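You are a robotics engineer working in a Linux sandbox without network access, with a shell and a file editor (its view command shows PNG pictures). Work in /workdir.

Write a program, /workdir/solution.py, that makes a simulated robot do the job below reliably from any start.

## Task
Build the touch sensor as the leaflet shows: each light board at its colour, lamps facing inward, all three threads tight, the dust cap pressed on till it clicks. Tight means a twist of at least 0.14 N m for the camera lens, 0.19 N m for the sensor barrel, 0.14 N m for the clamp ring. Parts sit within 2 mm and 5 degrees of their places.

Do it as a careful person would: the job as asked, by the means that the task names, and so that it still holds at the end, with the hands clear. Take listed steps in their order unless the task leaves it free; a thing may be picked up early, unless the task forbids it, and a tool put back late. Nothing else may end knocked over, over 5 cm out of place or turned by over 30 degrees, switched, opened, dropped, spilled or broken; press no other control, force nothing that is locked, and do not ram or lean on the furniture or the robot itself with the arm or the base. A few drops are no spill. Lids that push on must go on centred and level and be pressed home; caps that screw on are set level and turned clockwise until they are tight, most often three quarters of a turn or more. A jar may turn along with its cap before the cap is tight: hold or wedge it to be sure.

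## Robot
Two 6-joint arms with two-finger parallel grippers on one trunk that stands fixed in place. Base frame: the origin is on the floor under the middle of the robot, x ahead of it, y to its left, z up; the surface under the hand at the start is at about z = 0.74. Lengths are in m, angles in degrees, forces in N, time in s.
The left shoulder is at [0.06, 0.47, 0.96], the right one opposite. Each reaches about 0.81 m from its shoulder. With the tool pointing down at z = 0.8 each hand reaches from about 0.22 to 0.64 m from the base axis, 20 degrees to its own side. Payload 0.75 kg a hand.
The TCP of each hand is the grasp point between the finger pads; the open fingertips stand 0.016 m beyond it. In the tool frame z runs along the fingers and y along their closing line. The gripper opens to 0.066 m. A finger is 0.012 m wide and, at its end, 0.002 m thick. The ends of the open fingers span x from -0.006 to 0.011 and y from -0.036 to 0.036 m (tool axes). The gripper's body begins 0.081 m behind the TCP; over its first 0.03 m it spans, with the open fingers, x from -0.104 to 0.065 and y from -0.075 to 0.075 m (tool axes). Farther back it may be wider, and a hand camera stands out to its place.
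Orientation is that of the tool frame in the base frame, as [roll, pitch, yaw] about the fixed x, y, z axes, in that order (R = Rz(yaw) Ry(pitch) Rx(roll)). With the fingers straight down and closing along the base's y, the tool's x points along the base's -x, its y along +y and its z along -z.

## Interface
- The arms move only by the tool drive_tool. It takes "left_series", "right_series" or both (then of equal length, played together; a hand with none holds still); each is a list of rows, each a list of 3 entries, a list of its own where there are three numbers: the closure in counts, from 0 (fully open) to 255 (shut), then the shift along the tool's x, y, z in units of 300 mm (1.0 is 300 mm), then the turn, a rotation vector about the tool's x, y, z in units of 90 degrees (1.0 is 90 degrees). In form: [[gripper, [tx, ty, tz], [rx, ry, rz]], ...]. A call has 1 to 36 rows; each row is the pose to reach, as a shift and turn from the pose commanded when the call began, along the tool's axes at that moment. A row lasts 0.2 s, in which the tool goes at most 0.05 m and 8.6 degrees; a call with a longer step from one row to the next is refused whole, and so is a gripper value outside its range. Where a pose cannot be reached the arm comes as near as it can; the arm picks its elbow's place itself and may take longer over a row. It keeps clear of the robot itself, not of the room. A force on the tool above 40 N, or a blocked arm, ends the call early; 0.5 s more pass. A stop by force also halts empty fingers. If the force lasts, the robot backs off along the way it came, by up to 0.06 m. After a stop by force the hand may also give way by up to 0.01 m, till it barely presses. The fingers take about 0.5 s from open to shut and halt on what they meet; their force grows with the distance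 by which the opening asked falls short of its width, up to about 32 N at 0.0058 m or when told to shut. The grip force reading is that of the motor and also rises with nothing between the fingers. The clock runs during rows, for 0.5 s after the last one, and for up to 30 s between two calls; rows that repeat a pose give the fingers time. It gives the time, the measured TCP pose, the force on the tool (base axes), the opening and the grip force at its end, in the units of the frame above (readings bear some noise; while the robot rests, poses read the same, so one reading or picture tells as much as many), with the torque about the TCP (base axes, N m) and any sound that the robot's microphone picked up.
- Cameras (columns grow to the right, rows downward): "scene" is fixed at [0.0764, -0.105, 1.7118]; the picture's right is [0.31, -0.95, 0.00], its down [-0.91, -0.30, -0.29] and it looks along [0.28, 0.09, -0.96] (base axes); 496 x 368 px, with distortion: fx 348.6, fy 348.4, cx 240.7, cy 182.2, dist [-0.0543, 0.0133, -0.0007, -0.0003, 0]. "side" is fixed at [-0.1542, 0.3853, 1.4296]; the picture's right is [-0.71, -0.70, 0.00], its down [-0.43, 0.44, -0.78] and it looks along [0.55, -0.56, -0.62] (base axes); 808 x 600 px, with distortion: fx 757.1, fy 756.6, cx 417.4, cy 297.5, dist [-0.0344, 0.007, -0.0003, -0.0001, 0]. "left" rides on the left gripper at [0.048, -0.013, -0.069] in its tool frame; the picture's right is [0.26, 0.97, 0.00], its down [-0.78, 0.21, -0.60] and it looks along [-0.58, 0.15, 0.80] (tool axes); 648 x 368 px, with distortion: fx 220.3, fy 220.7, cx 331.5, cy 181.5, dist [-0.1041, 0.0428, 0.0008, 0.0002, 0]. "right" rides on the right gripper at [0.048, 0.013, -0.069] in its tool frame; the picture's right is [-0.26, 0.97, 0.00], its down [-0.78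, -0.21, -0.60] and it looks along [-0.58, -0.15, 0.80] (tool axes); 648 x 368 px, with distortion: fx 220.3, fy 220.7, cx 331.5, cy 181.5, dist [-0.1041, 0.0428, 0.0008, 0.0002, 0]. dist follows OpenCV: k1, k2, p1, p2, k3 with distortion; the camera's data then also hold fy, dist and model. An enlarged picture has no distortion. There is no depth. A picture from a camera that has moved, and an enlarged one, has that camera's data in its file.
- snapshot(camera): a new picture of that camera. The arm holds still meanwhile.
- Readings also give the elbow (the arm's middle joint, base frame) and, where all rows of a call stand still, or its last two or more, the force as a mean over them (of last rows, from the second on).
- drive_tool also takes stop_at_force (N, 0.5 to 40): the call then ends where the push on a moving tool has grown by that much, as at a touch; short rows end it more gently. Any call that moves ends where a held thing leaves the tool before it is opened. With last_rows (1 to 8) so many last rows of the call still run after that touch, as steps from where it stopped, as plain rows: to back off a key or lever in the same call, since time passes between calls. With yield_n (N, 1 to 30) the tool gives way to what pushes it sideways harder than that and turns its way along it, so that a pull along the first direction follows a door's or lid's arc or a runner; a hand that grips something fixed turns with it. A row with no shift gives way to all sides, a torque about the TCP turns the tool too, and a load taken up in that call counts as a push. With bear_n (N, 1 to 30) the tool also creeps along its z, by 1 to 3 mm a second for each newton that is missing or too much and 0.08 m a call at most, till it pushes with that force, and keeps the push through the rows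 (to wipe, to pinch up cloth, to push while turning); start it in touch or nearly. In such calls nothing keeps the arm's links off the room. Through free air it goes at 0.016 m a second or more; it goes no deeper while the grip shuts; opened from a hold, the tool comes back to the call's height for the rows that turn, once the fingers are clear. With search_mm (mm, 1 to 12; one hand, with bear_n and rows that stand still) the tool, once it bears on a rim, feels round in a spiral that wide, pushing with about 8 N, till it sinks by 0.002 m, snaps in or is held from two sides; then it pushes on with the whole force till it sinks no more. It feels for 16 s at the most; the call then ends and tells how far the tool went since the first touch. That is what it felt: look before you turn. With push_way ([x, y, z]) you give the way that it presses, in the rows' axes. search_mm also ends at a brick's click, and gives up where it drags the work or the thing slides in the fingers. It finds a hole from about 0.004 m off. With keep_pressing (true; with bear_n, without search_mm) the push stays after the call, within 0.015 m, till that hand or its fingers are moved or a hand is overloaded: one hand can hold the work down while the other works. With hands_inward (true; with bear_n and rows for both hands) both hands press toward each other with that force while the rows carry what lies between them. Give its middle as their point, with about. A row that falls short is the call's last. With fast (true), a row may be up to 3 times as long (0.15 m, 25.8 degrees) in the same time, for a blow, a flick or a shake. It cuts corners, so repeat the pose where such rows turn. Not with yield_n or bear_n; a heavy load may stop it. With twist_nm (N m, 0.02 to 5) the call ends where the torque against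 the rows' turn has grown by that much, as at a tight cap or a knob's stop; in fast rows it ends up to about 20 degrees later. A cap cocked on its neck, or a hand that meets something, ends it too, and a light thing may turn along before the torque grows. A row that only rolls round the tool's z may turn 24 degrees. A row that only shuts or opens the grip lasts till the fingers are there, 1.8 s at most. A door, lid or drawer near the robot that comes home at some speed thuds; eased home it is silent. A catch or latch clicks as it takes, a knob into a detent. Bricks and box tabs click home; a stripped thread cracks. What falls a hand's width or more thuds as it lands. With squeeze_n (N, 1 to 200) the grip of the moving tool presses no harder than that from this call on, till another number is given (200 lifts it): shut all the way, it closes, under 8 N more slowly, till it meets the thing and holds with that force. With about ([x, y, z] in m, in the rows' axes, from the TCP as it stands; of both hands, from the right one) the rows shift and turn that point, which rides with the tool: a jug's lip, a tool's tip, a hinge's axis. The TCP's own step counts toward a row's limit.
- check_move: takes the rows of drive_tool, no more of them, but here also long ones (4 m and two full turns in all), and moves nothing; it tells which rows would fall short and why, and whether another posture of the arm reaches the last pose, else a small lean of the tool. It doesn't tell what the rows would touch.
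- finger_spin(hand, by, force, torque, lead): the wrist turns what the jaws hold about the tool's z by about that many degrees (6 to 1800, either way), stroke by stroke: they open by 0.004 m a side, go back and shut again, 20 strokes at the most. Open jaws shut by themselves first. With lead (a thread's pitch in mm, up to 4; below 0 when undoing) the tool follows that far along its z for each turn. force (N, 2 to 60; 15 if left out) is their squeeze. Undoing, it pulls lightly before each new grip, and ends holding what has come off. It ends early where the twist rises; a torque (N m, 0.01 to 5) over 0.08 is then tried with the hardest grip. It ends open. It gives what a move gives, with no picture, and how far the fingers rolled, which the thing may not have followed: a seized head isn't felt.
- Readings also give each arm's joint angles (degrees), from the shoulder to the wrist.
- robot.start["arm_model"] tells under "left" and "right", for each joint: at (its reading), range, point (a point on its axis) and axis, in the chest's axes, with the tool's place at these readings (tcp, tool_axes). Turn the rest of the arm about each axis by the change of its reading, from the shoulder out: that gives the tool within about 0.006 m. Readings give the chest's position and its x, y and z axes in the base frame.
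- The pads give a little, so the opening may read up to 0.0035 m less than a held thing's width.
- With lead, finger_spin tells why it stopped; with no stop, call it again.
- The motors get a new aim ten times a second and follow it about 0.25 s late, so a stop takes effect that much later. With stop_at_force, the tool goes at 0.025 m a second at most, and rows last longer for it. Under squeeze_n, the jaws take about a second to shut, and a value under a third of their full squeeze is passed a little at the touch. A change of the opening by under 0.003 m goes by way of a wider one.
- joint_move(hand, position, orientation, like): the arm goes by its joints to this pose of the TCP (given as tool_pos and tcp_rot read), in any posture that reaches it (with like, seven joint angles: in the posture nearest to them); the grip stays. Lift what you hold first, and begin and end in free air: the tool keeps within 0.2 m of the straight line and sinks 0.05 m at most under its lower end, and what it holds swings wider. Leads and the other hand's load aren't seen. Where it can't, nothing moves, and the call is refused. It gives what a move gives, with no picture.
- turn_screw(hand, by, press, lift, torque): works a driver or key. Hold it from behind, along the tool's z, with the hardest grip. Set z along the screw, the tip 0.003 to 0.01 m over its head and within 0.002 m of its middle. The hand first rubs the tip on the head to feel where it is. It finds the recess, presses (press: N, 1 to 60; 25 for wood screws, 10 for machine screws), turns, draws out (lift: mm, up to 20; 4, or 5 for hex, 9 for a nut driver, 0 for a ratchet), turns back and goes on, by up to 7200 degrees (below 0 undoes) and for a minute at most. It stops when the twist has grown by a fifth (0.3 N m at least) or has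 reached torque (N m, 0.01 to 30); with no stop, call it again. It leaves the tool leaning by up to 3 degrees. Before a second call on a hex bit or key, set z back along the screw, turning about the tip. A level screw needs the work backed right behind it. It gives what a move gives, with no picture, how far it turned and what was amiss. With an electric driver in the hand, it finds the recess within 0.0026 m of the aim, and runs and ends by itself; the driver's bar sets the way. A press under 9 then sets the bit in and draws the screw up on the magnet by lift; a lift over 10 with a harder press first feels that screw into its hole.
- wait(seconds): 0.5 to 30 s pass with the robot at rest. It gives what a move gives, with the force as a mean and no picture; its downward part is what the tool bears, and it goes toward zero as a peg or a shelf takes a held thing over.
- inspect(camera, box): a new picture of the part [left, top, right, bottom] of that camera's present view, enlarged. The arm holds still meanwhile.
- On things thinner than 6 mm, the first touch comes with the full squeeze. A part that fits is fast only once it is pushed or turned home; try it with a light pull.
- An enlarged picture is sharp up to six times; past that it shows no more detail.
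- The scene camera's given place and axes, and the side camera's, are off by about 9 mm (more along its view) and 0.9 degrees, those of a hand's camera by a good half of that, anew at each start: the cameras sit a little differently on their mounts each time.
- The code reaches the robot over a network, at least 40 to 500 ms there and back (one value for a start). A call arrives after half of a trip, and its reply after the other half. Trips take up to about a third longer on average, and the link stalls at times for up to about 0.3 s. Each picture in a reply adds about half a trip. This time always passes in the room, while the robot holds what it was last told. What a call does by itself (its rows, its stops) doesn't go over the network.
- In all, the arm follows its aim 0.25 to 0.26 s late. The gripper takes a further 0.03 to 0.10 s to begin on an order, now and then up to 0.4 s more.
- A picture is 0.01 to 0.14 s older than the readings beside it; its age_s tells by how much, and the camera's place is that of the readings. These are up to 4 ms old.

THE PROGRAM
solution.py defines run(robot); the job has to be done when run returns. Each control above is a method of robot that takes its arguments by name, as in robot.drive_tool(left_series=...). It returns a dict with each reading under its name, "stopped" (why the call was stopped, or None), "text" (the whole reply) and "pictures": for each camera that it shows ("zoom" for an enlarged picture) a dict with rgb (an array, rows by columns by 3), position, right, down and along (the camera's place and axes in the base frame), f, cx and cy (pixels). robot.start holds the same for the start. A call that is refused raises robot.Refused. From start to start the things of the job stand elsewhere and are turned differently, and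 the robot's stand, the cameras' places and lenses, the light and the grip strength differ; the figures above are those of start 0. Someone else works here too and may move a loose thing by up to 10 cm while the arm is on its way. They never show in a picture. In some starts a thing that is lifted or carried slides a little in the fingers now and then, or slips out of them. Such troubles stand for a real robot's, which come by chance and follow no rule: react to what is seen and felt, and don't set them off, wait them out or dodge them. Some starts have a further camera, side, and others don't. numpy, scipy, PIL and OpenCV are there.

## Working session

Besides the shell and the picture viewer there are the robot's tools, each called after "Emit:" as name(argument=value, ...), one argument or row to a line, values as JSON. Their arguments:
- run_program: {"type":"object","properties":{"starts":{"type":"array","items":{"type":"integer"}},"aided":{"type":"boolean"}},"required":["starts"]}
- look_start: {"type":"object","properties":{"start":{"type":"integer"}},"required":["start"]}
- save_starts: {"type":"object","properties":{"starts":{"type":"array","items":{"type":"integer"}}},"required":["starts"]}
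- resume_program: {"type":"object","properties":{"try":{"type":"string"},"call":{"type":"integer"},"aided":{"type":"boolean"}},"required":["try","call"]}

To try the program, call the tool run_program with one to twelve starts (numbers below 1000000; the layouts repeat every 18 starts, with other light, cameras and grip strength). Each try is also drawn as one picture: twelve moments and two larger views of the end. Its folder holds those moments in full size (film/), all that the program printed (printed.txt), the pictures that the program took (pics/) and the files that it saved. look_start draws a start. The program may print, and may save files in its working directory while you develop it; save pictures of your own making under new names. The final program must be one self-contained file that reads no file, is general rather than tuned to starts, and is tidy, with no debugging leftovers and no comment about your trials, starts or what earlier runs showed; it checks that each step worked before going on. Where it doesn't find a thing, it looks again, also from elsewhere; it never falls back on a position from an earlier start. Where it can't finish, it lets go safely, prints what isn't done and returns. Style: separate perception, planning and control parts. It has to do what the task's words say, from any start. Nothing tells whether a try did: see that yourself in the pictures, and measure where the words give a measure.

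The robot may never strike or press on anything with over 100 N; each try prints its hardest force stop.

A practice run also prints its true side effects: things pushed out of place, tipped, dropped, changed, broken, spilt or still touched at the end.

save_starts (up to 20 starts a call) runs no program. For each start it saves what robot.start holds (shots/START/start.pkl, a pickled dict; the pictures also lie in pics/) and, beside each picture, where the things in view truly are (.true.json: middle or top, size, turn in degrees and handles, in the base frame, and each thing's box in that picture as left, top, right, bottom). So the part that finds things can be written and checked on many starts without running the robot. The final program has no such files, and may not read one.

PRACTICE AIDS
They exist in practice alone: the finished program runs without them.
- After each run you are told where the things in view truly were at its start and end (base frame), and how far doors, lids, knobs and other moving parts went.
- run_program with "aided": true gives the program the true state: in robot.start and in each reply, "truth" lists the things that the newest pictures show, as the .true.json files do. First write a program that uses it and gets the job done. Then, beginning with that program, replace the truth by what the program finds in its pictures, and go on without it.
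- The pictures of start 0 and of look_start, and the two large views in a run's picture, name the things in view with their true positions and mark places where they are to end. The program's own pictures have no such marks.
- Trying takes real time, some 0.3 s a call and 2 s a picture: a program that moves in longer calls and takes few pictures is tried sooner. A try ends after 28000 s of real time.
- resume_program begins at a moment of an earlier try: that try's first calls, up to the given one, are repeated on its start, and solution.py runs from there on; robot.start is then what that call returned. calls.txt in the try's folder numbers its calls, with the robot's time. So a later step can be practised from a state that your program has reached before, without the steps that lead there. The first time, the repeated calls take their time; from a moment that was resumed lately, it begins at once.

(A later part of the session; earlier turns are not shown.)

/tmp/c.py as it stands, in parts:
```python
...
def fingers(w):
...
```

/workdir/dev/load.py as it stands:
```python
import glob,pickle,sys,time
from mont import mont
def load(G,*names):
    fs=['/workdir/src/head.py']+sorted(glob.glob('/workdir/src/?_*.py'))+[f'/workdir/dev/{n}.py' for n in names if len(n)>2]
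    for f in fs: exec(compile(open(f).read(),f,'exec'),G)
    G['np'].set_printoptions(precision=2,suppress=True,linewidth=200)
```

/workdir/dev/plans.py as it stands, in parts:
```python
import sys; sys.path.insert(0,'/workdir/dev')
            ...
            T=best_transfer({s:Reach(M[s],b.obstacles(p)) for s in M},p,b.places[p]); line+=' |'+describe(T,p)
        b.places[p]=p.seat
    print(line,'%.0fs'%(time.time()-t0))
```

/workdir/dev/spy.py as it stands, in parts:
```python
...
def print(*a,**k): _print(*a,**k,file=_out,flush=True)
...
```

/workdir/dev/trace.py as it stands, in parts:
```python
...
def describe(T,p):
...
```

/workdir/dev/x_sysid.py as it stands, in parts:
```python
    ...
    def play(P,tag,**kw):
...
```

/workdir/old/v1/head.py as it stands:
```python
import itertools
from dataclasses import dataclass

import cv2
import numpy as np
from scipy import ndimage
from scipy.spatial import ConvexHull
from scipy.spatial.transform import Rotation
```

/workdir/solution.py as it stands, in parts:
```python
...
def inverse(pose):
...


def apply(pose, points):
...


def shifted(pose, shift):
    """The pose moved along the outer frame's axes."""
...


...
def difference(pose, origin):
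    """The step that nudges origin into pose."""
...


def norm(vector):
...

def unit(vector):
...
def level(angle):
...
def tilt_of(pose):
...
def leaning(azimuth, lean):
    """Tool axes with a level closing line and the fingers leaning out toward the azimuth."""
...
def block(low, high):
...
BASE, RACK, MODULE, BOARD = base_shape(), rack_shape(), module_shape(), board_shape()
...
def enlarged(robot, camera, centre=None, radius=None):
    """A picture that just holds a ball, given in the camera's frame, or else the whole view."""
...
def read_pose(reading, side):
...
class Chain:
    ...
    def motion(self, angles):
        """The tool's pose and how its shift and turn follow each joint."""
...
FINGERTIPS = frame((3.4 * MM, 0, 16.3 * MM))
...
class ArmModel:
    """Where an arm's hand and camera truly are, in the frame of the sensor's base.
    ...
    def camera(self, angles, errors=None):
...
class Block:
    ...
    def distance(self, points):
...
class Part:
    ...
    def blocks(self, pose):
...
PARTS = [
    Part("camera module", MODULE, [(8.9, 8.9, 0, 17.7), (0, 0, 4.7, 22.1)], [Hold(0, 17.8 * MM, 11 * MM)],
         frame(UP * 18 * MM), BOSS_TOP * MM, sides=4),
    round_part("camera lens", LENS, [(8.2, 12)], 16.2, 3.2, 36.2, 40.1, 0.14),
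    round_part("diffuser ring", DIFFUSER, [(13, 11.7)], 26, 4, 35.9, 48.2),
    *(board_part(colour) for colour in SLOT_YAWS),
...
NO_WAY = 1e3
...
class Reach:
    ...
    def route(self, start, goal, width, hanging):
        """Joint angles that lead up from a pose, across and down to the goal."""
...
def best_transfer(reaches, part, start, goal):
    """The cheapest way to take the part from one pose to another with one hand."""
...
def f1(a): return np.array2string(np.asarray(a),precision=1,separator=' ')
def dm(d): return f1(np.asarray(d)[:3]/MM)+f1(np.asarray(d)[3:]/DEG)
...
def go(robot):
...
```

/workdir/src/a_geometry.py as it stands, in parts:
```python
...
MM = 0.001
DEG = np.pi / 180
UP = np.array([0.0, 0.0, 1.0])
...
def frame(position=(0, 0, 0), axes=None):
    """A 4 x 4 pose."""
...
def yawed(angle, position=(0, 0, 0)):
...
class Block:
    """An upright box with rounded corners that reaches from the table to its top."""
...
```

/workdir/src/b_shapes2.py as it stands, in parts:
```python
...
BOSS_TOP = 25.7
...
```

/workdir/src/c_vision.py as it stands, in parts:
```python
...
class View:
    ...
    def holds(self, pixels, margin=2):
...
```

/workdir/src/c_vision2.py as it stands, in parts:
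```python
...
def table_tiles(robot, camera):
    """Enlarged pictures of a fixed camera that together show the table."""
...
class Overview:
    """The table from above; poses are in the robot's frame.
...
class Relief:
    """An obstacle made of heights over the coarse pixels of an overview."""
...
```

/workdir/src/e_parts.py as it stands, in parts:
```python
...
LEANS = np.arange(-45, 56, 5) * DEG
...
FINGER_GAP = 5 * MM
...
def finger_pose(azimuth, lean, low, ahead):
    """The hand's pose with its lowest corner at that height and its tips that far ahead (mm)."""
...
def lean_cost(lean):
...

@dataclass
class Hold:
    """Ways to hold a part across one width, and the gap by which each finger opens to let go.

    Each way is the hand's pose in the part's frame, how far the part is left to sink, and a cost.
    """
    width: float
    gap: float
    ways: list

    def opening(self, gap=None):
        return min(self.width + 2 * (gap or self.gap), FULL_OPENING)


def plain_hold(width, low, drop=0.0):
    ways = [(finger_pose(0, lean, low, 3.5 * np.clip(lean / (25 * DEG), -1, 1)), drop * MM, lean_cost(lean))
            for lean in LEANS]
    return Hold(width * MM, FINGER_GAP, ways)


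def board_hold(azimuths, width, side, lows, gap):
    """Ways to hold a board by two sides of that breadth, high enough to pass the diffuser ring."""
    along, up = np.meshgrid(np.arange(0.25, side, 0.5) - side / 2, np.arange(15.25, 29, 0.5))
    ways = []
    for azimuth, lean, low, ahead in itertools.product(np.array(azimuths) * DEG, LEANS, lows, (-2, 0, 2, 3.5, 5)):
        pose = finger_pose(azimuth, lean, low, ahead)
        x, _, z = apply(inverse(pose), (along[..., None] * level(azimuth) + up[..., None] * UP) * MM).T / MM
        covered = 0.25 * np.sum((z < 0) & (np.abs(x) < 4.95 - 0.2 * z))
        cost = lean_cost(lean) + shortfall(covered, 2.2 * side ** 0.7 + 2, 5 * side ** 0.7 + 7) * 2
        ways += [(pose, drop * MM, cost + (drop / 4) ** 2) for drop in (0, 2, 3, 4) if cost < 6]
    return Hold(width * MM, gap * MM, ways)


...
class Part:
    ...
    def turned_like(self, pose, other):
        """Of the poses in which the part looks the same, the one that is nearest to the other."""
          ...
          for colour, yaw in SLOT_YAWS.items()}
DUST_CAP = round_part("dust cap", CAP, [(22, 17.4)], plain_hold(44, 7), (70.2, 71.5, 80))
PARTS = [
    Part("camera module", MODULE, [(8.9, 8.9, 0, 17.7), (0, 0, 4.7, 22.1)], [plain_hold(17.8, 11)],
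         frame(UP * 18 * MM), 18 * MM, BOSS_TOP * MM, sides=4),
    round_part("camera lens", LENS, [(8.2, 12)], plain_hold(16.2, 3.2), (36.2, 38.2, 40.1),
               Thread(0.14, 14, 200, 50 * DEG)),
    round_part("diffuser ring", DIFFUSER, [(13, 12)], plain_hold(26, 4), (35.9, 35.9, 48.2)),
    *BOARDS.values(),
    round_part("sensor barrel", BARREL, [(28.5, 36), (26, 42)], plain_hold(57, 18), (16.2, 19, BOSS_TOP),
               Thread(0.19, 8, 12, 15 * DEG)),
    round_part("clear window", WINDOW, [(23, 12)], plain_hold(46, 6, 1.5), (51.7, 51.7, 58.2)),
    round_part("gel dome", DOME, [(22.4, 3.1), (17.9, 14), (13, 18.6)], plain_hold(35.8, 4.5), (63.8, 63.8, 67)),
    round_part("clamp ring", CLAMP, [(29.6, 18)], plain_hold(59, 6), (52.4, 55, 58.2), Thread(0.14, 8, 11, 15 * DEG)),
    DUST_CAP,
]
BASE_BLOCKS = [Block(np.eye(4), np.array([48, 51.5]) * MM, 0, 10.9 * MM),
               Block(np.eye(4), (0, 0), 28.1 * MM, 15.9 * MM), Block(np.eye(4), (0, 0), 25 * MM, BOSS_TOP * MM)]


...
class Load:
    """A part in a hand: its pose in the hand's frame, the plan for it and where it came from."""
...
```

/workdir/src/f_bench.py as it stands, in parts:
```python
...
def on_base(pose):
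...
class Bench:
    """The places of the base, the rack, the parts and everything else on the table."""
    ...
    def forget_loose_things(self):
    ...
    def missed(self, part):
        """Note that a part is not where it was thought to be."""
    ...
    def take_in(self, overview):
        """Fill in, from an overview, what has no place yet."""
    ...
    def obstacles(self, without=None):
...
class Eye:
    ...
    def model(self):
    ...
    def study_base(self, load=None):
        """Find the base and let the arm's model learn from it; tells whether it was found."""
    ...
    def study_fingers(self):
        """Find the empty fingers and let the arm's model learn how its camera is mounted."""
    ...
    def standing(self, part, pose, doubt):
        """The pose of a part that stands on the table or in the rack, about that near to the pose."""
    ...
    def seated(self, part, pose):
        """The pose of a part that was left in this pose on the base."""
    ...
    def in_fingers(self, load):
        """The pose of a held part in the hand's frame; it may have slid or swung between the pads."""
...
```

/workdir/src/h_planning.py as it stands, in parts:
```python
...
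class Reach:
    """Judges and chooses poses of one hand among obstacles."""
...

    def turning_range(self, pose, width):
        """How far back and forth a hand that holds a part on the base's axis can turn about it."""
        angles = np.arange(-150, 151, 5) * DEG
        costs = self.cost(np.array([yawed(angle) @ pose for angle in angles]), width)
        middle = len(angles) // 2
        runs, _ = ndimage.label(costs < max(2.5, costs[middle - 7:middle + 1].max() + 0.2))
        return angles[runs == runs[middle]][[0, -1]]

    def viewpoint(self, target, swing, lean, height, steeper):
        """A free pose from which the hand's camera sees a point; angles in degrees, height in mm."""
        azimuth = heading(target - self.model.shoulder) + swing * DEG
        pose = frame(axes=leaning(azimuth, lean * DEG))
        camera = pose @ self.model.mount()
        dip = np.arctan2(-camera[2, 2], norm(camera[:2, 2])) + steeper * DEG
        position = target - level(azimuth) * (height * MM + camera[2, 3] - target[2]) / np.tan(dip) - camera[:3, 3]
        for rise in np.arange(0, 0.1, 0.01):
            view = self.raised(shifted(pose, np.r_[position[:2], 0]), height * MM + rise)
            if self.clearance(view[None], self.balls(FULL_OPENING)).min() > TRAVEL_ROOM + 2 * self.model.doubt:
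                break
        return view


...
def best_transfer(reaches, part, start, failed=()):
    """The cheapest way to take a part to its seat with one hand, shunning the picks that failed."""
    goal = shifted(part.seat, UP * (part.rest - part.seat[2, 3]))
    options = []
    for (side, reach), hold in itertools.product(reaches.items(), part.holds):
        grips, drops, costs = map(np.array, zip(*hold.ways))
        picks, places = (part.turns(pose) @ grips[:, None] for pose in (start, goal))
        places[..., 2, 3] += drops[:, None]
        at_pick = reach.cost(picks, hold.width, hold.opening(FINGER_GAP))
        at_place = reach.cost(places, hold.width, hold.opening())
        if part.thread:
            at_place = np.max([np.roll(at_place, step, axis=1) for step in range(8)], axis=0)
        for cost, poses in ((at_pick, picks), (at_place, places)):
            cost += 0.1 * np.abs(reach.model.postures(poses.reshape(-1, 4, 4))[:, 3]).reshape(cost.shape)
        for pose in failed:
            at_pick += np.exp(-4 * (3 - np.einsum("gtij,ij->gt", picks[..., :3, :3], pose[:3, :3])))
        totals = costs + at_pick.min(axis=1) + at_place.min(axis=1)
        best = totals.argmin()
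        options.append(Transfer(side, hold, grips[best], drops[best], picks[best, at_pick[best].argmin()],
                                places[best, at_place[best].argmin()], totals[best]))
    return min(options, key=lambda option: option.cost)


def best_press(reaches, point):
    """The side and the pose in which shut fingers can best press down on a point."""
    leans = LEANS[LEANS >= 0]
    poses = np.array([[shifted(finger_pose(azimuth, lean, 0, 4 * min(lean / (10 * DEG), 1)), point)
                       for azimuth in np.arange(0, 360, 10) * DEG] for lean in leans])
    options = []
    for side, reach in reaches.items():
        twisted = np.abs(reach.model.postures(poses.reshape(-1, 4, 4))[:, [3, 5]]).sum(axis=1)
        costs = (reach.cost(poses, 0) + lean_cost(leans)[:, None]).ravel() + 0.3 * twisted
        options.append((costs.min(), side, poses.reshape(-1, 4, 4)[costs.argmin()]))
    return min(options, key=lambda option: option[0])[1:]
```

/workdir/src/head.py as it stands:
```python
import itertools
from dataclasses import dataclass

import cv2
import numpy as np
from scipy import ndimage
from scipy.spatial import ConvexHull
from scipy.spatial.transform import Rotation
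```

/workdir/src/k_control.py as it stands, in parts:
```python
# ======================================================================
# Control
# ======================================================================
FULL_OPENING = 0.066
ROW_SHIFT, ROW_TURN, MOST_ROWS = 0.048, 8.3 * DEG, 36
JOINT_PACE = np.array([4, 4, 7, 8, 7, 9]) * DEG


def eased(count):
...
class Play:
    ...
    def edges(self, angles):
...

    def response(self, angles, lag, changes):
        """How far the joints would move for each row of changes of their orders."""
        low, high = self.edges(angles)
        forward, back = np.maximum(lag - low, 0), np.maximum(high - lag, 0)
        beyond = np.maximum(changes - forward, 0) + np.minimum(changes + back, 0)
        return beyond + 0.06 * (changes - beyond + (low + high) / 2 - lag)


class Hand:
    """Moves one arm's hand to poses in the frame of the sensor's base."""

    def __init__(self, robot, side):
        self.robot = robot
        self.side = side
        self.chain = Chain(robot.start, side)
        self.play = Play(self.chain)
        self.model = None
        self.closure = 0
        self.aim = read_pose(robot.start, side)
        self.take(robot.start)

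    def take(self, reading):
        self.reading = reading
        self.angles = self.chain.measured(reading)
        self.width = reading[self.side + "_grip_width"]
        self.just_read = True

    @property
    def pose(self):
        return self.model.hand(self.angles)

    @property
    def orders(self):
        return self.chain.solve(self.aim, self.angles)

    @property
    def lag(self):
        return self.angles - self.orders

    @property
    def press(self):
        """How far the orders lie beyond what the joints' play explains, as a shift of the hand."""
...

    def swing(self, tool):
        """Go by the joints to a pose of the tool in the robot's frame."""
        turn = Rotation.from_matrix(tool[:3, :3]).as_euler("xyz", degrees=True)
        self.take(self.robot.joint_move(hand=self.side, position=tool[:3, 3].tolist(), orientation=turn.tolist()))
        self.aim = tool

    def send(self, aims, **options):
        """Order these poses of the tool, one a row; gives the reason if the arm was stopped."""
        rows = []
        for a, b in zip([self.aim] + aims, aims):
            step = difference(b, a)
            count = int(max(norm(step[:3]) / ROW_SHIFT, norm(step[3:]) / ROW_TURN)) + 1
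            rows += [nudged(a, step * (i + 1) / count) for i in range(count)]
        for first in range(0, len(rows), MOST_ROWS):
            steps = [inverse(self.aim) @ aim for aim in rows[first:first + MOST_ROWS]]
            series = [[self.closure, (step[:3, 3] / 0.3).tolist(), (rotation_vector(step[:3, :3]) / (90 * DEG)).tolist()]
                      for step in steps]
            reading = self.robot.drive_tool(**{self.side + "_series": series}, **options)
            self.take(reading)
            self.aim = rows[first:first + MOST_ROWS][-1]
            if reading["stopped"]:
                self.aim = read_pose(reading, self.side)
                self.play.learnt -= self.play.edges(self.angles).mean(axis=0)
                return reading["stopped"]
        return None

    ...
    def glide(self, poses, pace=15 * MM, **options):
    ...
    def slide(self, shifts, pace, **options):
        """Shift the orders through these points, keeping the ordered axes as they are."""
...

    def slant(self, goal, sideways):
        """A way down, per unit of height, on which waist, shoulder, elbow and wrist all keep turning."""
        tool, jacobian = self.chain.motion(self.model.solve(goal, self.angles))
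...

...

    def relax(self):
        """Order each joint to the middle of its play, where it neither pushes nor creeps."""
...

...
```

```bash
cd /workdir; python3 - <<'E'
p='/workdir/src/e_parts.py'; s=open(p).read()
i=s.index('def plain_hold'); j=s.index('def board_hold')
s=s[:i]+'''def plain_hold(width, deep, shallow, drop=0.0):
    """Ways to hold a part low down or, where its neighbours are in the way, higher up."""
    ways = [(finger_pose(0, lean, low, 3.5 * np.clip(lean / (25 * DEG), -1, 1)), sink * MM, cost + lean_cost(lean))
            for low, sink, cost in ((deep, drop, 0), (shallow, 0, 2)) for lean in LEANS]
    return Hold(width * MM, FINGER_GAP, ways)


'''+s[j:]
for a,b in (("plain_hold(44, 7)","plain_hold(44, 7, 11)"),("plain_hold(17.8, 11)","plain_hold(17.8, 11, 13)"),("plain_hold(16.2, 3.2)","plain_hold(16.2, 3.2, 6)"),("plain_hold(26, 4)","plain_hold(26, 4, 8)"),("plain_hold(57, 18)","plain_hold(57, 18, 26)"),("plain_hold(46, 6, 1.5)","plain_hold(46, 6, 8.5, 2.5)"),("plain_hold(35.8, 4.5)","plain_hold(35.8, 4.8, 7)"),("plain_hold(59, 6)","plain_hold(59, 6, 11)")):
    assert a in s; s=s.replace(a,b)
s=s.replace('''BASE_BLOCKS = [Block(np.eye(4), np.array([48, 51.5]) * MM, 0, 10.9 * MM),
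               Block(np.eye(4), (0, 0), 28.1 * MM, 15.9 * MM), Block(np.eye(4), (0, 0), 25 * MM, BOSS_TOP * MM)]
''','''BASE_BLOCKS = [Block(frame(np.array([x, y, 0]) * MM), np.array(half) * MM, radius * MM, top * MM)
               for x, y, *half, radius, top in [(0, 0, 48, 51.5, 0, 8), (0, 0, 0, 0, 28.1, 16), (0, 0, 0, 0, 25, BOSS_TOP),
                                                *((x, y, 0, 0, 4, 11) for x in (-40, 40) for y in (-44, 44))]]
''')
open(p,'w').write(s)
p='/workdir/src/h_planning.py'; s=open(p).read()
i=s.index('    def turning_range'); j=s.index('    def viewpoint')
s=s[:i]+s[j:]
s=s.replace("for step in range(8)]","for step in range(4)]")
s=s.replace('''def best_press(''','''@dataclass
class Turning:
    """How one hand is to turn a part on the base's axis: its grip, and the angle it can sweep from there."""
    side: str
    grip: np.ndarray
    sweep: float
    cost: float


def best_turning(reaches, part, in_use):
    """The grip that allows long clockwise strokes with little lean; the side in use is preferred."""
    hold, angles = part.holds[0], np.arange(0, -720, -5) * DEG
    options = []
    for (side, reach), (grip, _, cost) in itertools.product(reaches.items(), hold.ways):
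        grips = np.array([yawed(angle) @ grip for angle in angles])
        runs, count = ndimage.label(reach.cost(part.seat @ grips, hold.width, hold.opening()) < 2.5)
        if count:
            run = np.flatnonzero(runs == np.bincount(runs)[1:].argmax() + 1)
            sweep = angles[run[0]] - angles[run[-1]]
            total = cost + 200 * DEG / (sweep + DEG) + 0.3 * (side != in_use)
            options.append(Turning(side, grips[run[0]], sweep, total))
    return min(options, key=lambda option: option.cost)


def best_press(''')
open(p,'w').write(s)
p='/workdir/dev/plans.py'; s=open(p).read()
s=s.replace("        b.places[p]=p.seat\n","""            if p.thread: U=best_turning({s:Reach(M[s],b.obstacles(p)) for s in M},p,T.side); line+=' ~%s%.0f %.0f'%(U.side[0],np.arcsin(-U.grip[2,0])/DEG,U.sweep/DEG)
        b.places[p]=p.seat
""").replace("    print(line,","    sd,P=best_press({s:Reach(M[s],b.obstacles(DUST_CAP)) for s in M},UP*.089); line+=' press %s%.0f'%(sd[0],np.arcsin(-P[2,0])/DEG)\n    print(line,")
open(p,'w').write(s)
E
python3 dev/plans.py 0 1 2 3 4 5 6 7 8 > /tmp/a.txt & python3 dev/plans.py 9 10 11 12 13 14 15 16 17 > /tmp/b.txt; wait; cat /tmp/a.txt /tmp/b.txt | sed 's/ az/a/g; s/ lo/l/g; s/ ah/h/g; s/ dr/d/g; s/ |/|/g'
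```

```text
 0|l55 c2.9|r20 c0.3 ~r25 120|r20 c0.3|r35 c3.1a0l24h5d3|l30 c1.4a-180l20h-2d0|r-35 c7.5a-90l25h4d3|l40 c1.9 ~r25 120|r-30 c5.9|r20 c0.3|r20 c0.4 ~r25 120|r20 c0.3 press r25 15s
 1|r10 c0.1|r10 c0.1 ~r-0 335|l50 c2.1|r5 c0.3a0l22h5d0|l35 c1.5a-180l20h0d0|r15 c3.7a90l25h-2d4|r20 c0.2 ~r-0 335|r0 c0.2|r0 c0.0|r0 c0.0 ~r-0 335|r-10 c1.0 press r5 24s
 2|l25 c0.8|r25 c0.4 ~r25 120|r35 c3.1|l35 c2.2a0l24h5d3|l15 c0.2a-180l20h-2d0|l20 c4.4a90l25h-2d4|l25 c0.4 ~l25 120|l20 c0.5|r25 c0.3|r25 c0.4 ~r25 120|r25 c0.3 press l25 20s
 3|r30 c0.6|r25 c0.4 ~r25 120|r25 c0.6|l35 c2.2a0l24h5d3|l15 c0.2a-180l20h-2d0|l20 c4.4a90l25h-2d4|l25 c0.4 ~l25 120|r20 c0.5|r20 c0.4|r25 c0.3 ~r25 120|r25 c0.3 press r25 19s
 4|l50 c4.6|l40 c1.9 ~l40 65|l40 c1.7|l55 c7.7a0l25h4d4|l30 c2.2a-180l20h0d0|l-30 c10.9a-90l25h4d4|l40 c1.9 ~l40 65|r40 c1.6|r40 c1.5|r40 c1.7 ~r45 75|r40 c1.4 press r40 11s
 5|r30 c0.6|l25 c0.4 ~l25 120|l20 c0.3|l35 c2.2a0l24h5d3|l15 c0.2a-180l20h-2d0|l20 c4.4a90l25h-2d4|l25 c0.4 ~l25 120|l20 c0.5|r25 c0.3|r25 c0.3 ~r25 120|r25 c0.4 press l25 21s
 6|l45 c1.2|l30 c0.8 ~l40 100|l30 c0.6|l40 c3.7a0l24h5d4|l25 c0.5a-180l20h-2d0|l-25 c5.2a-90l25h4d4|l30 c0.8 ~l40 100|l30 c0.8|r50 c3.1|r50 c5.1 ~l40 100|r55 c3.1 press l30 12s
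 7|r30 c0.6|r25 c0.4 ~r25 120|l20 c0.3|l35 c2.2a0l24h5d3|l15 c0.2a-180l20h-2d0|l20 c4.4a90l25h-2d4|r25 c0.4 ~r25 120|l20 c0.5|l20 c0.3|r25 c0.4 ~r25 120|r25 c0.5 press r25 22s
 8|r45 c1.3|r30 c0.7 ~r40 105|r45 c2.4|l45 c4.3a0l24h5d4|l25 c0.4a-180l20h-2d0|l-25 c5.4a-90l25h4d4|r30 c0.7 ~r40 105|r30 c0.8|r30 c0.6|l30 c0.7 ~l40 105|r30 c0.6 press r30 15s
 9|l0 c0.0|l0 c0.0 ~l-0 335|r50 c2.1|l5 c0.1a0l22h5d0|l10 c0.1a-180l22h-2d0|l0 c0.1a0l20h5d0|l0 c0.0 ~l-0 335|l10 c0.2|l25 c0.6|l0 c0.0 ~l-0 335|l45 c1.8 press l5 24s
10|l35 c3.3|l35 c2.1 ~l40 100|l30 c0.7|l40 c3.7a0l24h5d4|l25 c0.5a-180l20h-2d0|l-25 c5.2a-90l25h4d4|l30 c0.8 ~l40 100|l30 c0.7|r50 c3.1|l30 c0.8 ~l40 100|r55 c3.4 press l30 11s
11|l15 c0.2|l35 c1.6 ~l5 180|l10 c0.1|l15 c1.0a0l22h5d2|l10 c0.1a-180l22h-2d0|l15 c2.1a0l22h5d2|l15 c0.1 ~l5 185|l25 c0.7|r30 c0.8|l30 c0.7 ~l5 165|r35 c0.8 press l15 21s
12|r30 c0.5|r25 c0.4 ~r25 120|r20 c0.3|l35 c2.2a0l24h5d3|l15 c0.2a-180l20h-2d0|l20 c4.4a90l25h-2d4|l25 c0.4 ~l25 120|r20 c0.5|r25 c0.3|r25 c0.4 ~r25 120|r25 c0.3 press l25 20s
13|l30 c0.5|r25 c0.4 ~r25 120|r20 c0.3|l35 c2.2a0l24h5d3|l15 c0.2a-180l20h-2d0|l20 c4.4a90l25h-2d4|l25 c0.4 ~l25 120|r35 c5.7|r20 c0.4|r25 c0.3 ~r25 120|r25 c0.3 press r25 22s
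14|l45 c1.3|l15 c0.1 ~l5 170|l10 c0.1|l15 c1.0a0l22h5d2|l10 c0.1a-180l22h-2d0|l10 c2.7a0l22h5d0|l15 c0.1 ~l5 170|l15 c0.3|r50 c3.5|l50 c3.2 ~l5 160|l-20 c5.8 press l15 19s
15|r30 c0.5|r25 c0.4 ~r25 120|l20 c0.3|l35 c2.2a0l24h5d3|l15 c0.2a-180l20h-2d0|l20 c4.4a90l25h-2d4|l25 c0.4 ~l25 120|r20 c0.5|r25 c0.3|l25 c0.4 ~l25 120|r25 c0.4 press r25 22s
16|r25 c0.7|r25 c0.4 ~r25 120|r20 c0.3|l35 c2.2a0l24h5d3|l15 c0.2a-180l20h-2d0|l20 c4.4a90l25h-2d4|l25 c0.4 ~l25 120|r20 c0.5|l25 c0.3|r25 c0.3 ~r25 120|r25 c0.4 press l25 22s
17|r30 c0.6|r25 c0.4 ~r25 120|l20 c0.3|l35 c2.2a0l24h5d3|l15 c0.2a-180l20h-2d0|l20 c4.4a90l25h-2d4|l25 c0.4 ~l25 120|l20 c0.5|r25 c0.3|r25 c0.3 ~r25 120|r25 c0.4 press l25 20s
```

```bash
cd /workdir; python3 - <<'E'
p='/workdir/src/k_control.py'; s=open(p).read()
s=s.replace("# Control\n","# Control: motions of one hand\n").replace("FULL_OPENING = 0.066\n","")
s=s.replace("JOINT_PACE = np.array([4, 4, 7, 8, 7, 9]) * DEG\n","JOINT_PACE = np.array([4, 4, 7, 8, 7, 9]) * DEG\nJOINT_STIFFNESS = np.array([3, 2.4, 3, 0.75, 1.6, 0.16]) / DEG\n")
i=s.index("\n    def response("); j=s.index("\n\nclass Hand"); s=s[:i]+s[j:]
i=s.index("    def slant("); j=s.index("    def relax(")
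s=s[:i]+'''    def lower(self, goal):
        """Creep down to the goal's height unless something holds the hand up; gives the height left."""
        miss = difference(goal, self.pose)[:3]
        budget = 4 * MM - miss[2]
        while miss[2] < -0.8 * MM and budget > 0:
            step = min(-miss[2] - 0.2 * MM, budget + 1 * MM)
            self.slide([np.r_[0.6 * miss[:2], -step]], 1.5 * MM)
            budget -= max(step, 1.5 * MM)
            miss = difference(goal, self.pose)[:3]
        return -miss[2]

    def push(self, angles, force, rows):
        """Bear straight down with a force, by winding up the joints that rest at these angles."""
        windup = self.chain.motion(angles)[1][2] * -force / JOINT_STIFFNESS
        low, high = self.play.edges(angles)
        orders = angles + windup - np.clip((low + high) / 2 - 3 * windup, low, high)
        return self.send([self.chain.pose(step) for step in np.linspace(self.orders, orders, rows + 1)[1:]])

'''+s[j:]
i=s.index("    @property\n    def press("); j=s.index("    def swing(")
s=s[:i]+'''    @property
    def twist(self):
        """The clockwise twist that the hand puts on an upright axis, as its last joint feels it."""
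        along = read_pose(self.reading, self.side)[:3, 2]
        return float(np.dot(self.reading[self.side + "_ft_torque"], along) / along[2])

'''+s[j:]
s=s.replace('''        self.aim = tool

''','''        self.aim = tool
        if self.usual_play is not None:
            self.play.learnt, self.usual_play = self.usual_play, None

''')
s=s.replace('''                self.play.learnt -= self.play.edges(self.angles).mean(axis=0)
''','''                if self.usual_play is None:
                    self.usual_play = self.play.learnt.copy()
                self.play.learnt -= self.play.edges(self.angles).mean(axis=0)
                print("   STOPPED", reading["stopped"])  #D
''')
s=s.replace('''        """Order these poses of the tool, one a row; gives the reason if the arm was stopped."""''','''        """Order these poses of the tool, one a row; gives the reason if the arm was stopped.

        After a stop the orders count from where the tool is, so the play centres there until a swing.
        """''')
s=s.replace("        self.model = None\n","        self.usual_play = None\n        self.model = None\n")
open(p,'w').write(s)
E
cat > src/m_skills.py <<'E'
# ======================================================================
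# Control: skills of one arm
# ======================================================================
PICK_SQUEEZE = 20
LEAST_TILT_TO_MEND = 3.8 * DEG


class Trouble(Exception):
    """A step did not work; another try may."""


class Arm:
    """One arm with its hand, its camera and what it carries."""

    def __init__(self, robot, side, bench):
        self.hand = Hand(robot, side)
        self.eye = Eye(self.hand, bench)
        self.bench = bench
        self.load = None
        outward = 1 if side == "left" else -1
        self.parking = frame((0.3, 0.6 * outward, 1.02), leaning(20 * DEG * outward, 0))
        self.lookouts = [frame((0.38, y * outward, 1.0), leaning(0, -15 * DEG)) for y in (0.1, 0.25)]

    def reach(self, without=None):
        return Reach(self.hand.model, self.bench.obstacles(without))

    def check_load(self):
        if self.load and self.hand.width < 0.55 * self.load.transfer.hold.width:
            part, self.load = self.load.part, None
            raise Trouble(f"the {part.name} is not in the fingers")

    def travel(self, goal):
        hand = self.hand
        for _ in range(3):
            if hand.usual_play is not None:
                hand.glide([shifted(hand.pose, UP * max(0.02, 0.1 - hand.pose[2, 3]))])
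                hand.swing(hand.chain.pose(hand.angles - hand.usual_play.mean(axis=0)))
            stopped = hand.sweep(self.reach().route(hand.pose, goal, hand.width if self.load else FULL_OPENING, self.load))
            print("  travel#%d" % hand.robot.n, hand.side, dm(difference(hand.pose, goal)), f1(hand.angles / DEG))  #D
            self.check_load()
            if not stopped:
                return
        raise Trouble("the arm is stopped on its way: " + stopped)

    def park(self):
        self.travel(self.hand.model.robot_pose @ self.parking @ FINGERTIPS)

    def overview(self, lookout):
        """The table as this hand's camera sees it from a pose in the robot's frame."""
        self.hand.swing(lookout)
        view = enlarged(self.hand.robot, self.hand.side)
        if self.hand.model:
            view.pose = self.bench.to_robot @ self.hand.model.camera(self.hand.angles)
        self.hand.swing(self.parking)
        return Overview([view])

    def calibrate(self):
        """Learn where the hand and its camera truly are, from views of the base and of the fingers."""
        hand = self.hand
        hand.model = ArmModel(hand.chain, hand.robot.start, inverse(self.bench.to_robot))
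        sightings = 0
        for number, view in enumerate(STUDY_VIEWS * 2):
            pose = self.reach().viewpoint(UP * 15 * MM, *view)
            if number == 0:
                self.travel(pose)
            else:
                hand.glide([pose])
            sightings += self.eye.study_base()
            if sightings == len(STUDY_VIEWS):
                break
        for width in (40 * MM, 20 * MM):
            hand.grip(width)
            self.eye.study_fingers()
        print(hand.side, "errors", f1(hand.model.errors / np.r_[[DEG] * 6, [MM] * 3, [DEG] * 3, [MM] * 3, [DEG] * 3]))  #D
        if sightings < 5:
            raise Trouble(f"the {hand.side} hand's camera does not make out the base")

    def locate(self, part):
        """Measure a loose part's pose from where the hand is, first roughly and then closely."""
        pose = self.bench.places[part]
        for doubt in (3 * MM + 0.012 * norm(pose[:2, 3]), 1 * MM):
            pose = self.eye.standing(part, pose, doubt)
            if pose is None:
                self.bench.missed(part)
                raise Trouble(f"the {part.name} is not where it was")
            self.bench.places[part] = pose
        return pose

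    def reach_down(self, goal, rise):
        """Bring the open fingers down to a pose from that far above it."""
        self.hand.glide([shifted(goal, UP * 0.7 * rise), shifted(goal, UP * 3 * MM)], pace=6 * MM)
        if self.hand.lower(goal) > 2.5 * MM:
            raise Trouble("the fingers are held up on their way down")

    def pick(self, part, transfer):
        hand, hold = self.hand, transfer.hold
        grip = inverse(self.bench.places[part]) @ transfer.pick
        rise = part.height - grip[2, 3] + 20 * MM
        hand.closure = 0
        self.travel(shifted(transfer.pick, UP * rise))
        place = self.bench.places[part] if on_base(self.bench.places[part]) else self.locate(part)
        hand.grip(hold.opening(FINGER_GAP))
        self.reach_down(place @ grip, rise)
        print("  at grip", dm(difference(inverse(place) @ hand.pose, grip)))  #D
        hand.grip(0, squeeze_n=PICK_SQUEEZE)
        print("  gripped %.1f" % (hand.width / MM), hand.reading[hand.side + "_gripper_force"])  #D
        if abs(hand.width - hold.width) > 1.5 * MM + 0.06 * hold.width:
            raise Trouble(f"the fingers did not close on the {part.name}")
        held = inverse(hand.pose) @ place
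        held[1, 3] -= apply(held, UP * grip[2, 3])[1]
        self.load = Load(part, held, transfer, self.bench.places.pop(part))
        hand.glide([shifted(hand.pose, UP * 22 * MM)], pace=5 * MM)
        self.check_load()

    def holding_at(self, height, aside=np.zeros(3)):
        """The hand's pose that has the load upright over its seat, with its foot at that height."""
        load = self.load
        pose = load.part.turned_like(load.part.seat, load.transfer.place @ load.held)
        return shifted(pose, aside + UP * (height - pose[2, 3])) @ inverse(load.held)

    @property
    def load_pose(self):
        return self.hand.pose @ self.load.held

    def gauge_load(self):
        """Measure how the load lies in the fingers."""
        self.check_load()
        held = self.eye.in_fingers(self.load)
        if held is not None:
            self.load.held = held
        return held is not None

    def sink_to(self, heights, pace, aside):
        """Lower the load through these heights; tells whether it came near the last one."""
        self.hand.glide([self.holding_at(height, aside) for height in heights], pace=pace)
        self.check_load()
        print("   sunk#%d to %.1f" % (self.hand.robot.n, heights[-1] / MM), dm(difference(self.hand.pose @ self.load.held, self.holding_at(0) @ self.load.held)))  #D
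        return self.load_pose[2, 3] < heights[-1] + 4 * MM

    def insert(self):
        """Bring the load to its seat and lower it in, trying again where it meets a rim."""
        hand, part, drop = self.hand, self.load.part, self.load.transfer.drop
        depth, outward = part.rest + drop, unit(part.seat[:3, 3] * [1, 1, 0])
        top = max(block.pose[2, 3] + block.top for block in self.bench.blocks() if on_base(block.pose))
        self.travel(self.holding_at(top + 18 * MM, outward * 2 * MM))
        hand.glide([self.holding_at(top + 8 * MM, outward * 2 * MM)], pace=5 * MM)
        self.eye.study_base(self.load)
        for attempt in range(10):
            if not self.gauge_load() and not self.gauge_load():
                raise Trouble(f"the {part.name} is not seen in the fingers")
            aside = level(2.4 * attempt) * 0.7 * MM * (attempt > 1)
            past_others = (self.load_pose[2, 3] < top or top < part.mouth + 8 * MM
                           or self.sink_to([top + 3 * MM, top - 5 * MM], 3 * MM, aside + outward * 1.5 * MM))
            if past_others and self.sink_to([part.mouth + 7 * MM, part.mouth + 2.5 * MM], 3 * MM, aside):
                self.sink_to([depth + (1.5 if drop else -0.3) * MM], 1.2 * MM, aside)
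                if hand.lower(self.holding_at(depth)) < min(2 * MM, (part.mouth - depth) / 2):
                    return
            hand.glide([self.holding_at(max(self.load_pose[2, 3], part.mouth) + 9 * MM)], pace=3 * MM)
        raise Trouble(f"the {part.name} does not go into its place")

    def straighten(self):
        """Bring a board that is in its slot upright before it is let go."""
        for _ in range(4):
            self.gauge_load()
            print("   straighten", dm(difference(inverse(self.load.part.seat) @ self.load_pose, np.eye(4))))  #D
            if tilt_of(self.load_pose) < 1.8 * DEG:
                return
            self.hand.glide([self.holding_at(self.load_pose[2, 3])], pace=1.2 * MM)

    def withdraw(self, opening):
        """Open the fingers and lift them over whatever they held."""
        hand = self.hand
        if hand.closure == 255:
            hand.relax()
            hand.grip(opening)
        tops = [block.pose[2, 3] + block.top for block in self.bench.blocks() if block.distance(hand.pose[:3, 3]) < 0.03]
        hand.glide([shifted(hand.pose, UP * max(max(tops, default=0) + 18 * MM - hand.pose[2, 3], 5 * MM))], pace=5 * MM)
        hand.grip(FULL_OPENING)

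    def let_go(self):
        load = self.load
        self.bench.places[load.part] = shifted(self.load_pose, -UP * load.transfer.drop * on_base(self.load_pose))
        self.load = None
        self.withdraw(load.transfer.hold.opening())

    def put_back(self):
        """Free the hand: a load goes back to where it came from."""
        if self.load is None:
            self.withdraw(min(self.hand.width + 2 * FINGER_GAP, FULL_OPENING))
            return
        goal = self.load.origin @ inverse(self.load.held)
        self.travel(shifted(goal, UP * 25 * MM))
        self.hand.glide([shifted(goal, UP * 12 * MM), shifted(goal, UP * 2 * MM)], pace=2 * MM)
        self.hand.lower(goal)
        self.let_go()

    def inspect(self, part, height):
        """How far a part that was left on the base is from its seat at that height: shift and tilt."""
        goal = part.turned_like(shifted(part.seat, UP * (height - part.seat[2, 3])), self.bench.places[part])
        for swing in (None, -40, 40):
            if swing:
                self.travel(self.reach().viewpoint(goal[:3, 3], swing, 25, (height + part.height) / MM + 25, 10))
            self.eye.study_base()
            pose = self.eye.seated(part, goal)
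            if pose is not None:
                self.bench.places[part] = pose
                middle = UP * part.height / 2
                print("  INSPECT", part.name, dm(difference(inverse(goal) @ pose, np.eye(4))), truth(self, part))  #D
                return norm(apply(pose, middle) - apply(goal, middle)), tilt_of(pose)
        self.bench.missed(part)
        raise Trouble(f"the {part.name} is not seen in its place")

    def start_thread(self):
        """Give the load its first clockwise turn, so that its thread takes."""
        pose = self.holding_at(self.load.part.rest - 1 * MM)
        self.hand.glide([yawed(-angle * DEG) @ pose for angle in range(3, 31, 3)], pace=12 * MM)
        self.check_load()

    def press(self, pose):
        """Bear down with shut fingers at a pose, harder and harder; tells whether something clicked."""
        hand = self.hand
        self.travel(shifted(pose, UP * 25 * MM))
        hand.grip(0, squeeze_n=PICK_SQUEEZE)
        hand.glide([shifted(pose, UP * 12 * MM), shifted(pose, UP * 2 * MM)], pace=3 * MM)
        hand.lower(shifted(pose, -UP * 1 * MM))
        touch, clicked = hand.angles, False
        for force in range(6, 43, 4):
            stopped = hand.push(touch, force, 5)
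            clicked = "click" in hand.reading["text"]
            print("   push", force, dm(difference(hand.pose, pose)), f1(hand.reading[hand.side + "_wrist_force"]), said(hand))  #D
            if clicked or stopped:
                break
        hand.push(touch, 0, 10)
        hand.glide([shifted(pose, UP * 25 * MM)], pace=5 * MM)
        hand.grip(FULL_OPENING)
        return clicked


class Screwing:
    """Screws a part down in strokes. The grip is the clutch: it slips at a twist set by its squeeze."""

    def __init__(self, arm, part, turning):
        self.arm = arm
        self.hand = arm.hand
        self.part = part
        self.turning = turning
        self.angle = 0.0
        self.turned = 30 * DEG
        self.idle_twists = []

    def pose(self, angle, lift):
        part = self.part
        height = np.interp(self.turned, [0, part.thread.turning], [part.rest, part.seat[2, 3]])
        return yawed(-angle, UP * (height + lift)) @ self.turning.grip

    def sweep_to(self, angle, lift):
        count = int(abs(angle - self.angle) / (4 * DEG)) + 1
        self.hand.glide([self.pose(a, lift) for a in np.linspace(self.angle, angle, count + 1)[1:]], pace=27 * MM)
        self.angle = angle

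    def close(self, squeeze):
        self.hand.grip(0, squeeze_n=squeeze)
        self.check_grip()

    def check_grip(self):
        width = self.part.holds[0].width
        if abs(self.hand.width - width) > 3 * MM + 0.06 * width:
            raise Trouble(f"the fingers have lost the {self.part.name}")

    def regrip(self, angle, squeeze):
        self.hand.relax()
        self.hand.grip(self.part.holds[0].opening())
        self.sweep_to(angle, 2.5 * MM)
        self.hand.lower(self.pose(angle, 0))
        print("   regrip", dm(difference(self.hand.pose, self.pose(angle, 0))))  #D
        self.close(squeeze)

    def stroke(self, by):
        """Turn on by that much; gives the twist at the end, less that of running free."""
        self.turned += by
        self.sweep_to(self.angle + by, -1 * MM)
        print("   stroke#%d %.0f twist %.2f lag5 %.1f w %.1f" % (self.hand.robot.n, self.turned / DEG, self.hand.twist, self.hand.lag[5] / DEG, self.hand.width / MM), dm(difference(self.hand.pose, self.pose(self.angle, 0))), said(self.hand))  #D
        self.check_grip()
        return self.hand.twist - (np.median(self.idle_twists) if len(self.idle_twists) > 2 else 0.05)

    def run_down(self, until):
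        """Turn the part with a light squeeze till it has been turned so far or the twist rises."""
        thread = self.part.thread
        while self.turned < until:
            if self.turning.sweep - self.angle < 10 * DEG:
                self.regrip(0, thread.running_squeeze)
            free = thread.turning - 60 * DEG - self.turned
            twist = self.stroke(min(self.turning.sweep - self.angle, max(free, 1.5 * thread.final_stroke)))
            if free > 0:
                self.idle_twists.append(self.hand.twist)
            elif twist > thread.torque:
                return

    def tighten(self):
        """Let the fingers slip at the final squeeze; tells whether the twist was enough."""
        thread, twists = self.part.thread, []
        start = max(self.turning.sweep - thread.final_stroke - 5 * DEG, 0)
        for _ in range(5):
            self.regrip(start, thread.final_squeeze)
            twists.append(self.stroke(thread.final_stroke))
            if len(twists) > 1 and np.mean(twists[-2:]) > 1.2 * thread.torque:
                return True
            if len(twists) > 1 and np.mean(twists[-2:]) < 0.4 * thread.torque:
                return False
        return np.mean(twists[1:]) > thread.torque

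    def run(self):
        thread, hold = self.part.thread, self.part.holds[0]
        rise = self.part.height - self.turning.grip[2, 3] + 15 * MM
        self.arm.travel(self.pose(0, rise))
        self.arm.eye.study_base()
        self.hand.grip(hold.opening())
        self.arm.reach_down(self.pose(0, 0), rise)
        self.close(thread.running_squeeze)
        for extra in (40, 400, 900):
            self.run_down(thread.turning + extra * DEG)
            if self.tighten():
                self.arm.withdraw(hold.opening())
                return
            self.regrip(0, thread.running_squeeze)
        raise Trouble(f"the {self.part.name} does not get tight")
E
cat > src/n_job.py <<'E'
# ======================================================================
# The job
# ======================================================================
class Job:
    """Builds the sensor in the leaflet's order, with one arm at work and the other parked."""

    def __init__(self, robot):
        self.robot = robot
        self.bench = Bench()
        self.arms = {side: Arm(robot, side, self.bench) for side in ("left", "right")}
        self.in_use = None
        self.failed_picks = {part: [] for part in PARTS}
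        self.steps = []
        for part in PARTS:
            self.steps.append((self.place, part))
            if part.thread:
                self.steps.append((self.tighten, part))
        self.steps.append((self.press, DUST_CAP))

    def use(self, side):
        if self.in_use not in (None, side):
            self.arms[self.in_use].park()
        self.in_use = side
        return self.arms.get(side)

    def reaches(self, without):
        return {side: arm.reach(without) for side, arm in self.arms.items()}

    def overviews(self):
        yield Overview(table_tiles(self.robot, "scene"))
        for number in range(2):
            for arm in self.arms.values():
                yield arm.overview(arm.lookouts[number])

    def survey(self, wanted):
        """Look the table over with both arms away, from more places while a wanted part is missing."""
        self.use(None)
        self.bench.forget_loose_things()
        for overview in self.overviews():
            self.bench.take_in(overview)
            if self.bench.to_robot is not None and all(part in self.bench.places for part in wanted):
                return
        raise Trouble(f"the {wanted[0].name if self.bench.to_robot is not None else 'base'} is not found")

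    def prepare(self):
        for arm in self.arms.values():
            arm.hand.swing(arm.parking)
        self.survey(PARTS[:1])
        for side in self.arms:
            self.use(side).calibrate()

    def place(self, part):
        if part not in self.bench.places:
            self.survey([part])
        transfer = best_transfer(self.reaches(part), part, self.bench.places[part], self.failed_picks[part])
        print("PLACE", part.name, describe(transfer, part), "t %.0f" % self.robot.t)  #D
        self.failed_picks[part].append(transfer.pick)
        if transfer.cost > NO_WAY:
            self.bench.missed(part)
            raise Trouble(f"no hand can take the {part.name} to its place")
        arm = self.use(transfer.side)
        arm.pick(part, transfer)
        arm.insert()
        if part.thread:
            arm.start_thread()
        if part.shape is BOARD:
            arm.straighten()
        arm.let_go()
        shift, tilt = arm.inspect(part, part.rest)
        mendable = part.shape is BOARD and len(self.failed_picks[part]) < 4
        if shift > 2.5 * MM or tilt > (LEAST_TILT_TO_MEND if mendable else 5 * DEG):
            raise Trouble(f"the {part.name} is {shift / MM:.1f} mm and {tilt / DEG:.1f} degrees off its seat")

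    def tighten(self, part):
        turning = best_turning(self.reaches(part), part, self.in_use)
        print("SCREW", part.name, turning.side, "lean %.0f sweep %.0f" % (np.arcsin(-turning.grip[2, 0]) / DEG, turning.sweep / DEG), "t %.0f" % self.robot.t)  #D
        arm = self.use(turning.side)
        Screwing(arm, part, turning).run()
        shift, _ = arm.inspect(part, part.seat[2, 3])
        if shift > 2 * MM:
            raise Trouble(f"the {part.name} is tight {shift / MM:.1f} mm off its seat")

    def press(self, part):
        side, pose = best_press(self.reaches(part), apply(self.bench.places[part], UP * part.height))
        print("PRESS", side, "t %.0f" % self.robot.t)  #D
        arm = self.use(side)
        clicked = arm.press(pose)
        arm.inspect(part, part.seat[2, 3])
        if not clicked:
            raise Trouble(f"the {part.name} has not clicked")

    def free_hand(self):
        for _ in range(2):
            try:
                if self.in_use:
                    self.arms[self.in_use].put_back()
                return
            except Trouble as trouble:
                print("While letting go:", trouble)

    def attempt(self, step, part):
        for tries_left in reversed(range(6)):
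            try:
                return step(part)
            except Trouble as trouble:
                if not tries_left:
                    raise
                print(f"Trying again: {trouble}.")
                self.free_hand()

    def build(self):
        while self.steps:
            keep(self)  #D
            self.attempt(*self.steps[0])
            self.steps.pop(0)


def run(robot):
    job = Job(robot)
    try:
        job.prepare()
        job.build()
        job.use(None)
        print("The touch sensor is built.")
    except (Trouble, robot.Refused) as trouble:
        print(f"Giving up: {trouble}.")
        print("Not done:", "; ".join(f"{step.__name__} the {part.name}" for step, part in job.steps) or "park the arms")
        job.free_hand()
        job.use(None)
E
cat > dev/spy.py <<'E'
import pickle,time,traceback,sys,types
np.set_printoptions(precision=2,suppress=True,linewidth=200)
LOG=[]
_out=open('out.txt','w'); _print=print
def print(*a,**k):
    _print(*a,**k,file=_out,flush=True)
    if str(a[0]).startswith(('Trying','Giving','Not done','The touch','While')): _print(*a)
def note(tag,**k): LOG.append(dict(tag=tag,**k))
SPY=[]
def _spy(): return SPY[0]
def _named(n):
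    if isinstance(n,int): return PARTS[n]
    return globals()[n]
class Pick(pickle.Pickler):
    def reducer_override(s,o):
        if isinstance(o,Part): return _named,(PARTS.index(o),)
        if isinstance(o,Relief): return _relief,((o.field/o.CELL*2).clip(0,255).astype(np.uint8),o.to_robot)
        return NotImplemented
def _relief(f,T):
    r=Relief.__new__(Relief); r.field=f.astype(np.float32)*Relief.CELL/2; r.to_robot=T; return r
def keep(job):
    import gzip
    r=job.robot; k=14-len(job.steps)+1
    with gzip.open('keep_%d.pkl'%r.n,'wb',1) as f: Pick(f).dump((r.n,r.start,r.truth,job))
    print('KEEP',job.steps[0][0].__name__,job.steps[0][1].name,'call',r.n)
    pickle.dump(LOG,open('log.pkl','wb'))
def restore(robot,path):
    import gzip
    n,start,truth,job=pickle.load(gzip.open(path,'rb')); robot.n=n; robot.start=start; robot.truth=truth; LOG[0]['r']=start; return job
class Spy:
    def __reduce__(s): return (_spy,())
    def __init__(s,robot): s.robot=robot; s.start=robot.start; s.Refused=robot.Refused; s.n=0; s.t=0; s.truth={t['name']:t for t in robot.start.get('truth',[])}
    def __getattr__(s,name):
        f=getattr(s.robot,name)
        def call(**k):
            r=f(**k); s.n+=1; s.t=r.get('t',s.t)
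            for t in r.get('truth',[]): s.truth[t['name']]=t
            z=r.get('pictures',{}).get('zoom')
            if z: z=dict(z,rgb=cv2.imencode('.jpg',z['rgb'],[1,95])[1])
            note('call',name=name,args=k,n=s.n,r={a:b for a,b in r.items() if a not in('pictures','truth')},zoom=z)
            return r
        return call
def said(h): return [l[:150] for l in h.reading['text'].split('\n') if not l.startswith(('left','right','t:','chest','truth'))] or ''
def truth(arm,part):
    t=arm.hand.robot.truth.get(part.name)
    return 'TRUTH %s z %s yaw %s tilt %s'%(f1(np.array(t['centre'][:2])/MM),f1((np.array(t['foot_top_z'])-.74)/MM),t['yaw'],t.get('tilt')) if t else ''
real_run=run
def run(robot):
    s=Spy(robot); SPY.append(s); _m=sys.modules[__name__]=types.ModuleType(__name__); _m.__dict__.update(globals()); note('start',r=robot.start); t=time.time()
    try: globals().get('go',real_run)(s)
    except Exception: print(traceback.format_exc()); _print(traceback.format_exc()[-600:])
    finally: pickle.dump(LOG,open('log.pkl','wb')); _print('real %.0f s, cpu %.0f s, sim %.0f s, %d calls'%(time.time()-t,time.process_time(),s.t,s.n))
E
cat > dev/build.py <<'E'
import sys,glob
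src=[open('/workdir/src/head.py').read()]+[open(f).read() for f in sorted(glob.glob('/workdir/src/?_*.py'))]
out=''
for s in src: out+=('\n\n' if s.startswith('# ==') else '')+s
if sys.argv[1:]==['final']: out=''.join(l for l in out.splitlines(True) if not l.rstrip().endswith('#D'))
else:
    for n in ['trace','spy']+sys.argv[1:]: out+='\n\n'+open(f'/workdir/dev/{n}.py').read()
open('/workdir/solution.py','w').write(out); compile(out,'s','exec'); print(len(out.splitlines()),'lines')
E
python3 dev/build.py; python3 -m pyflakes solution.py 2>/dev/null | head
```

```text
2083 lines
```

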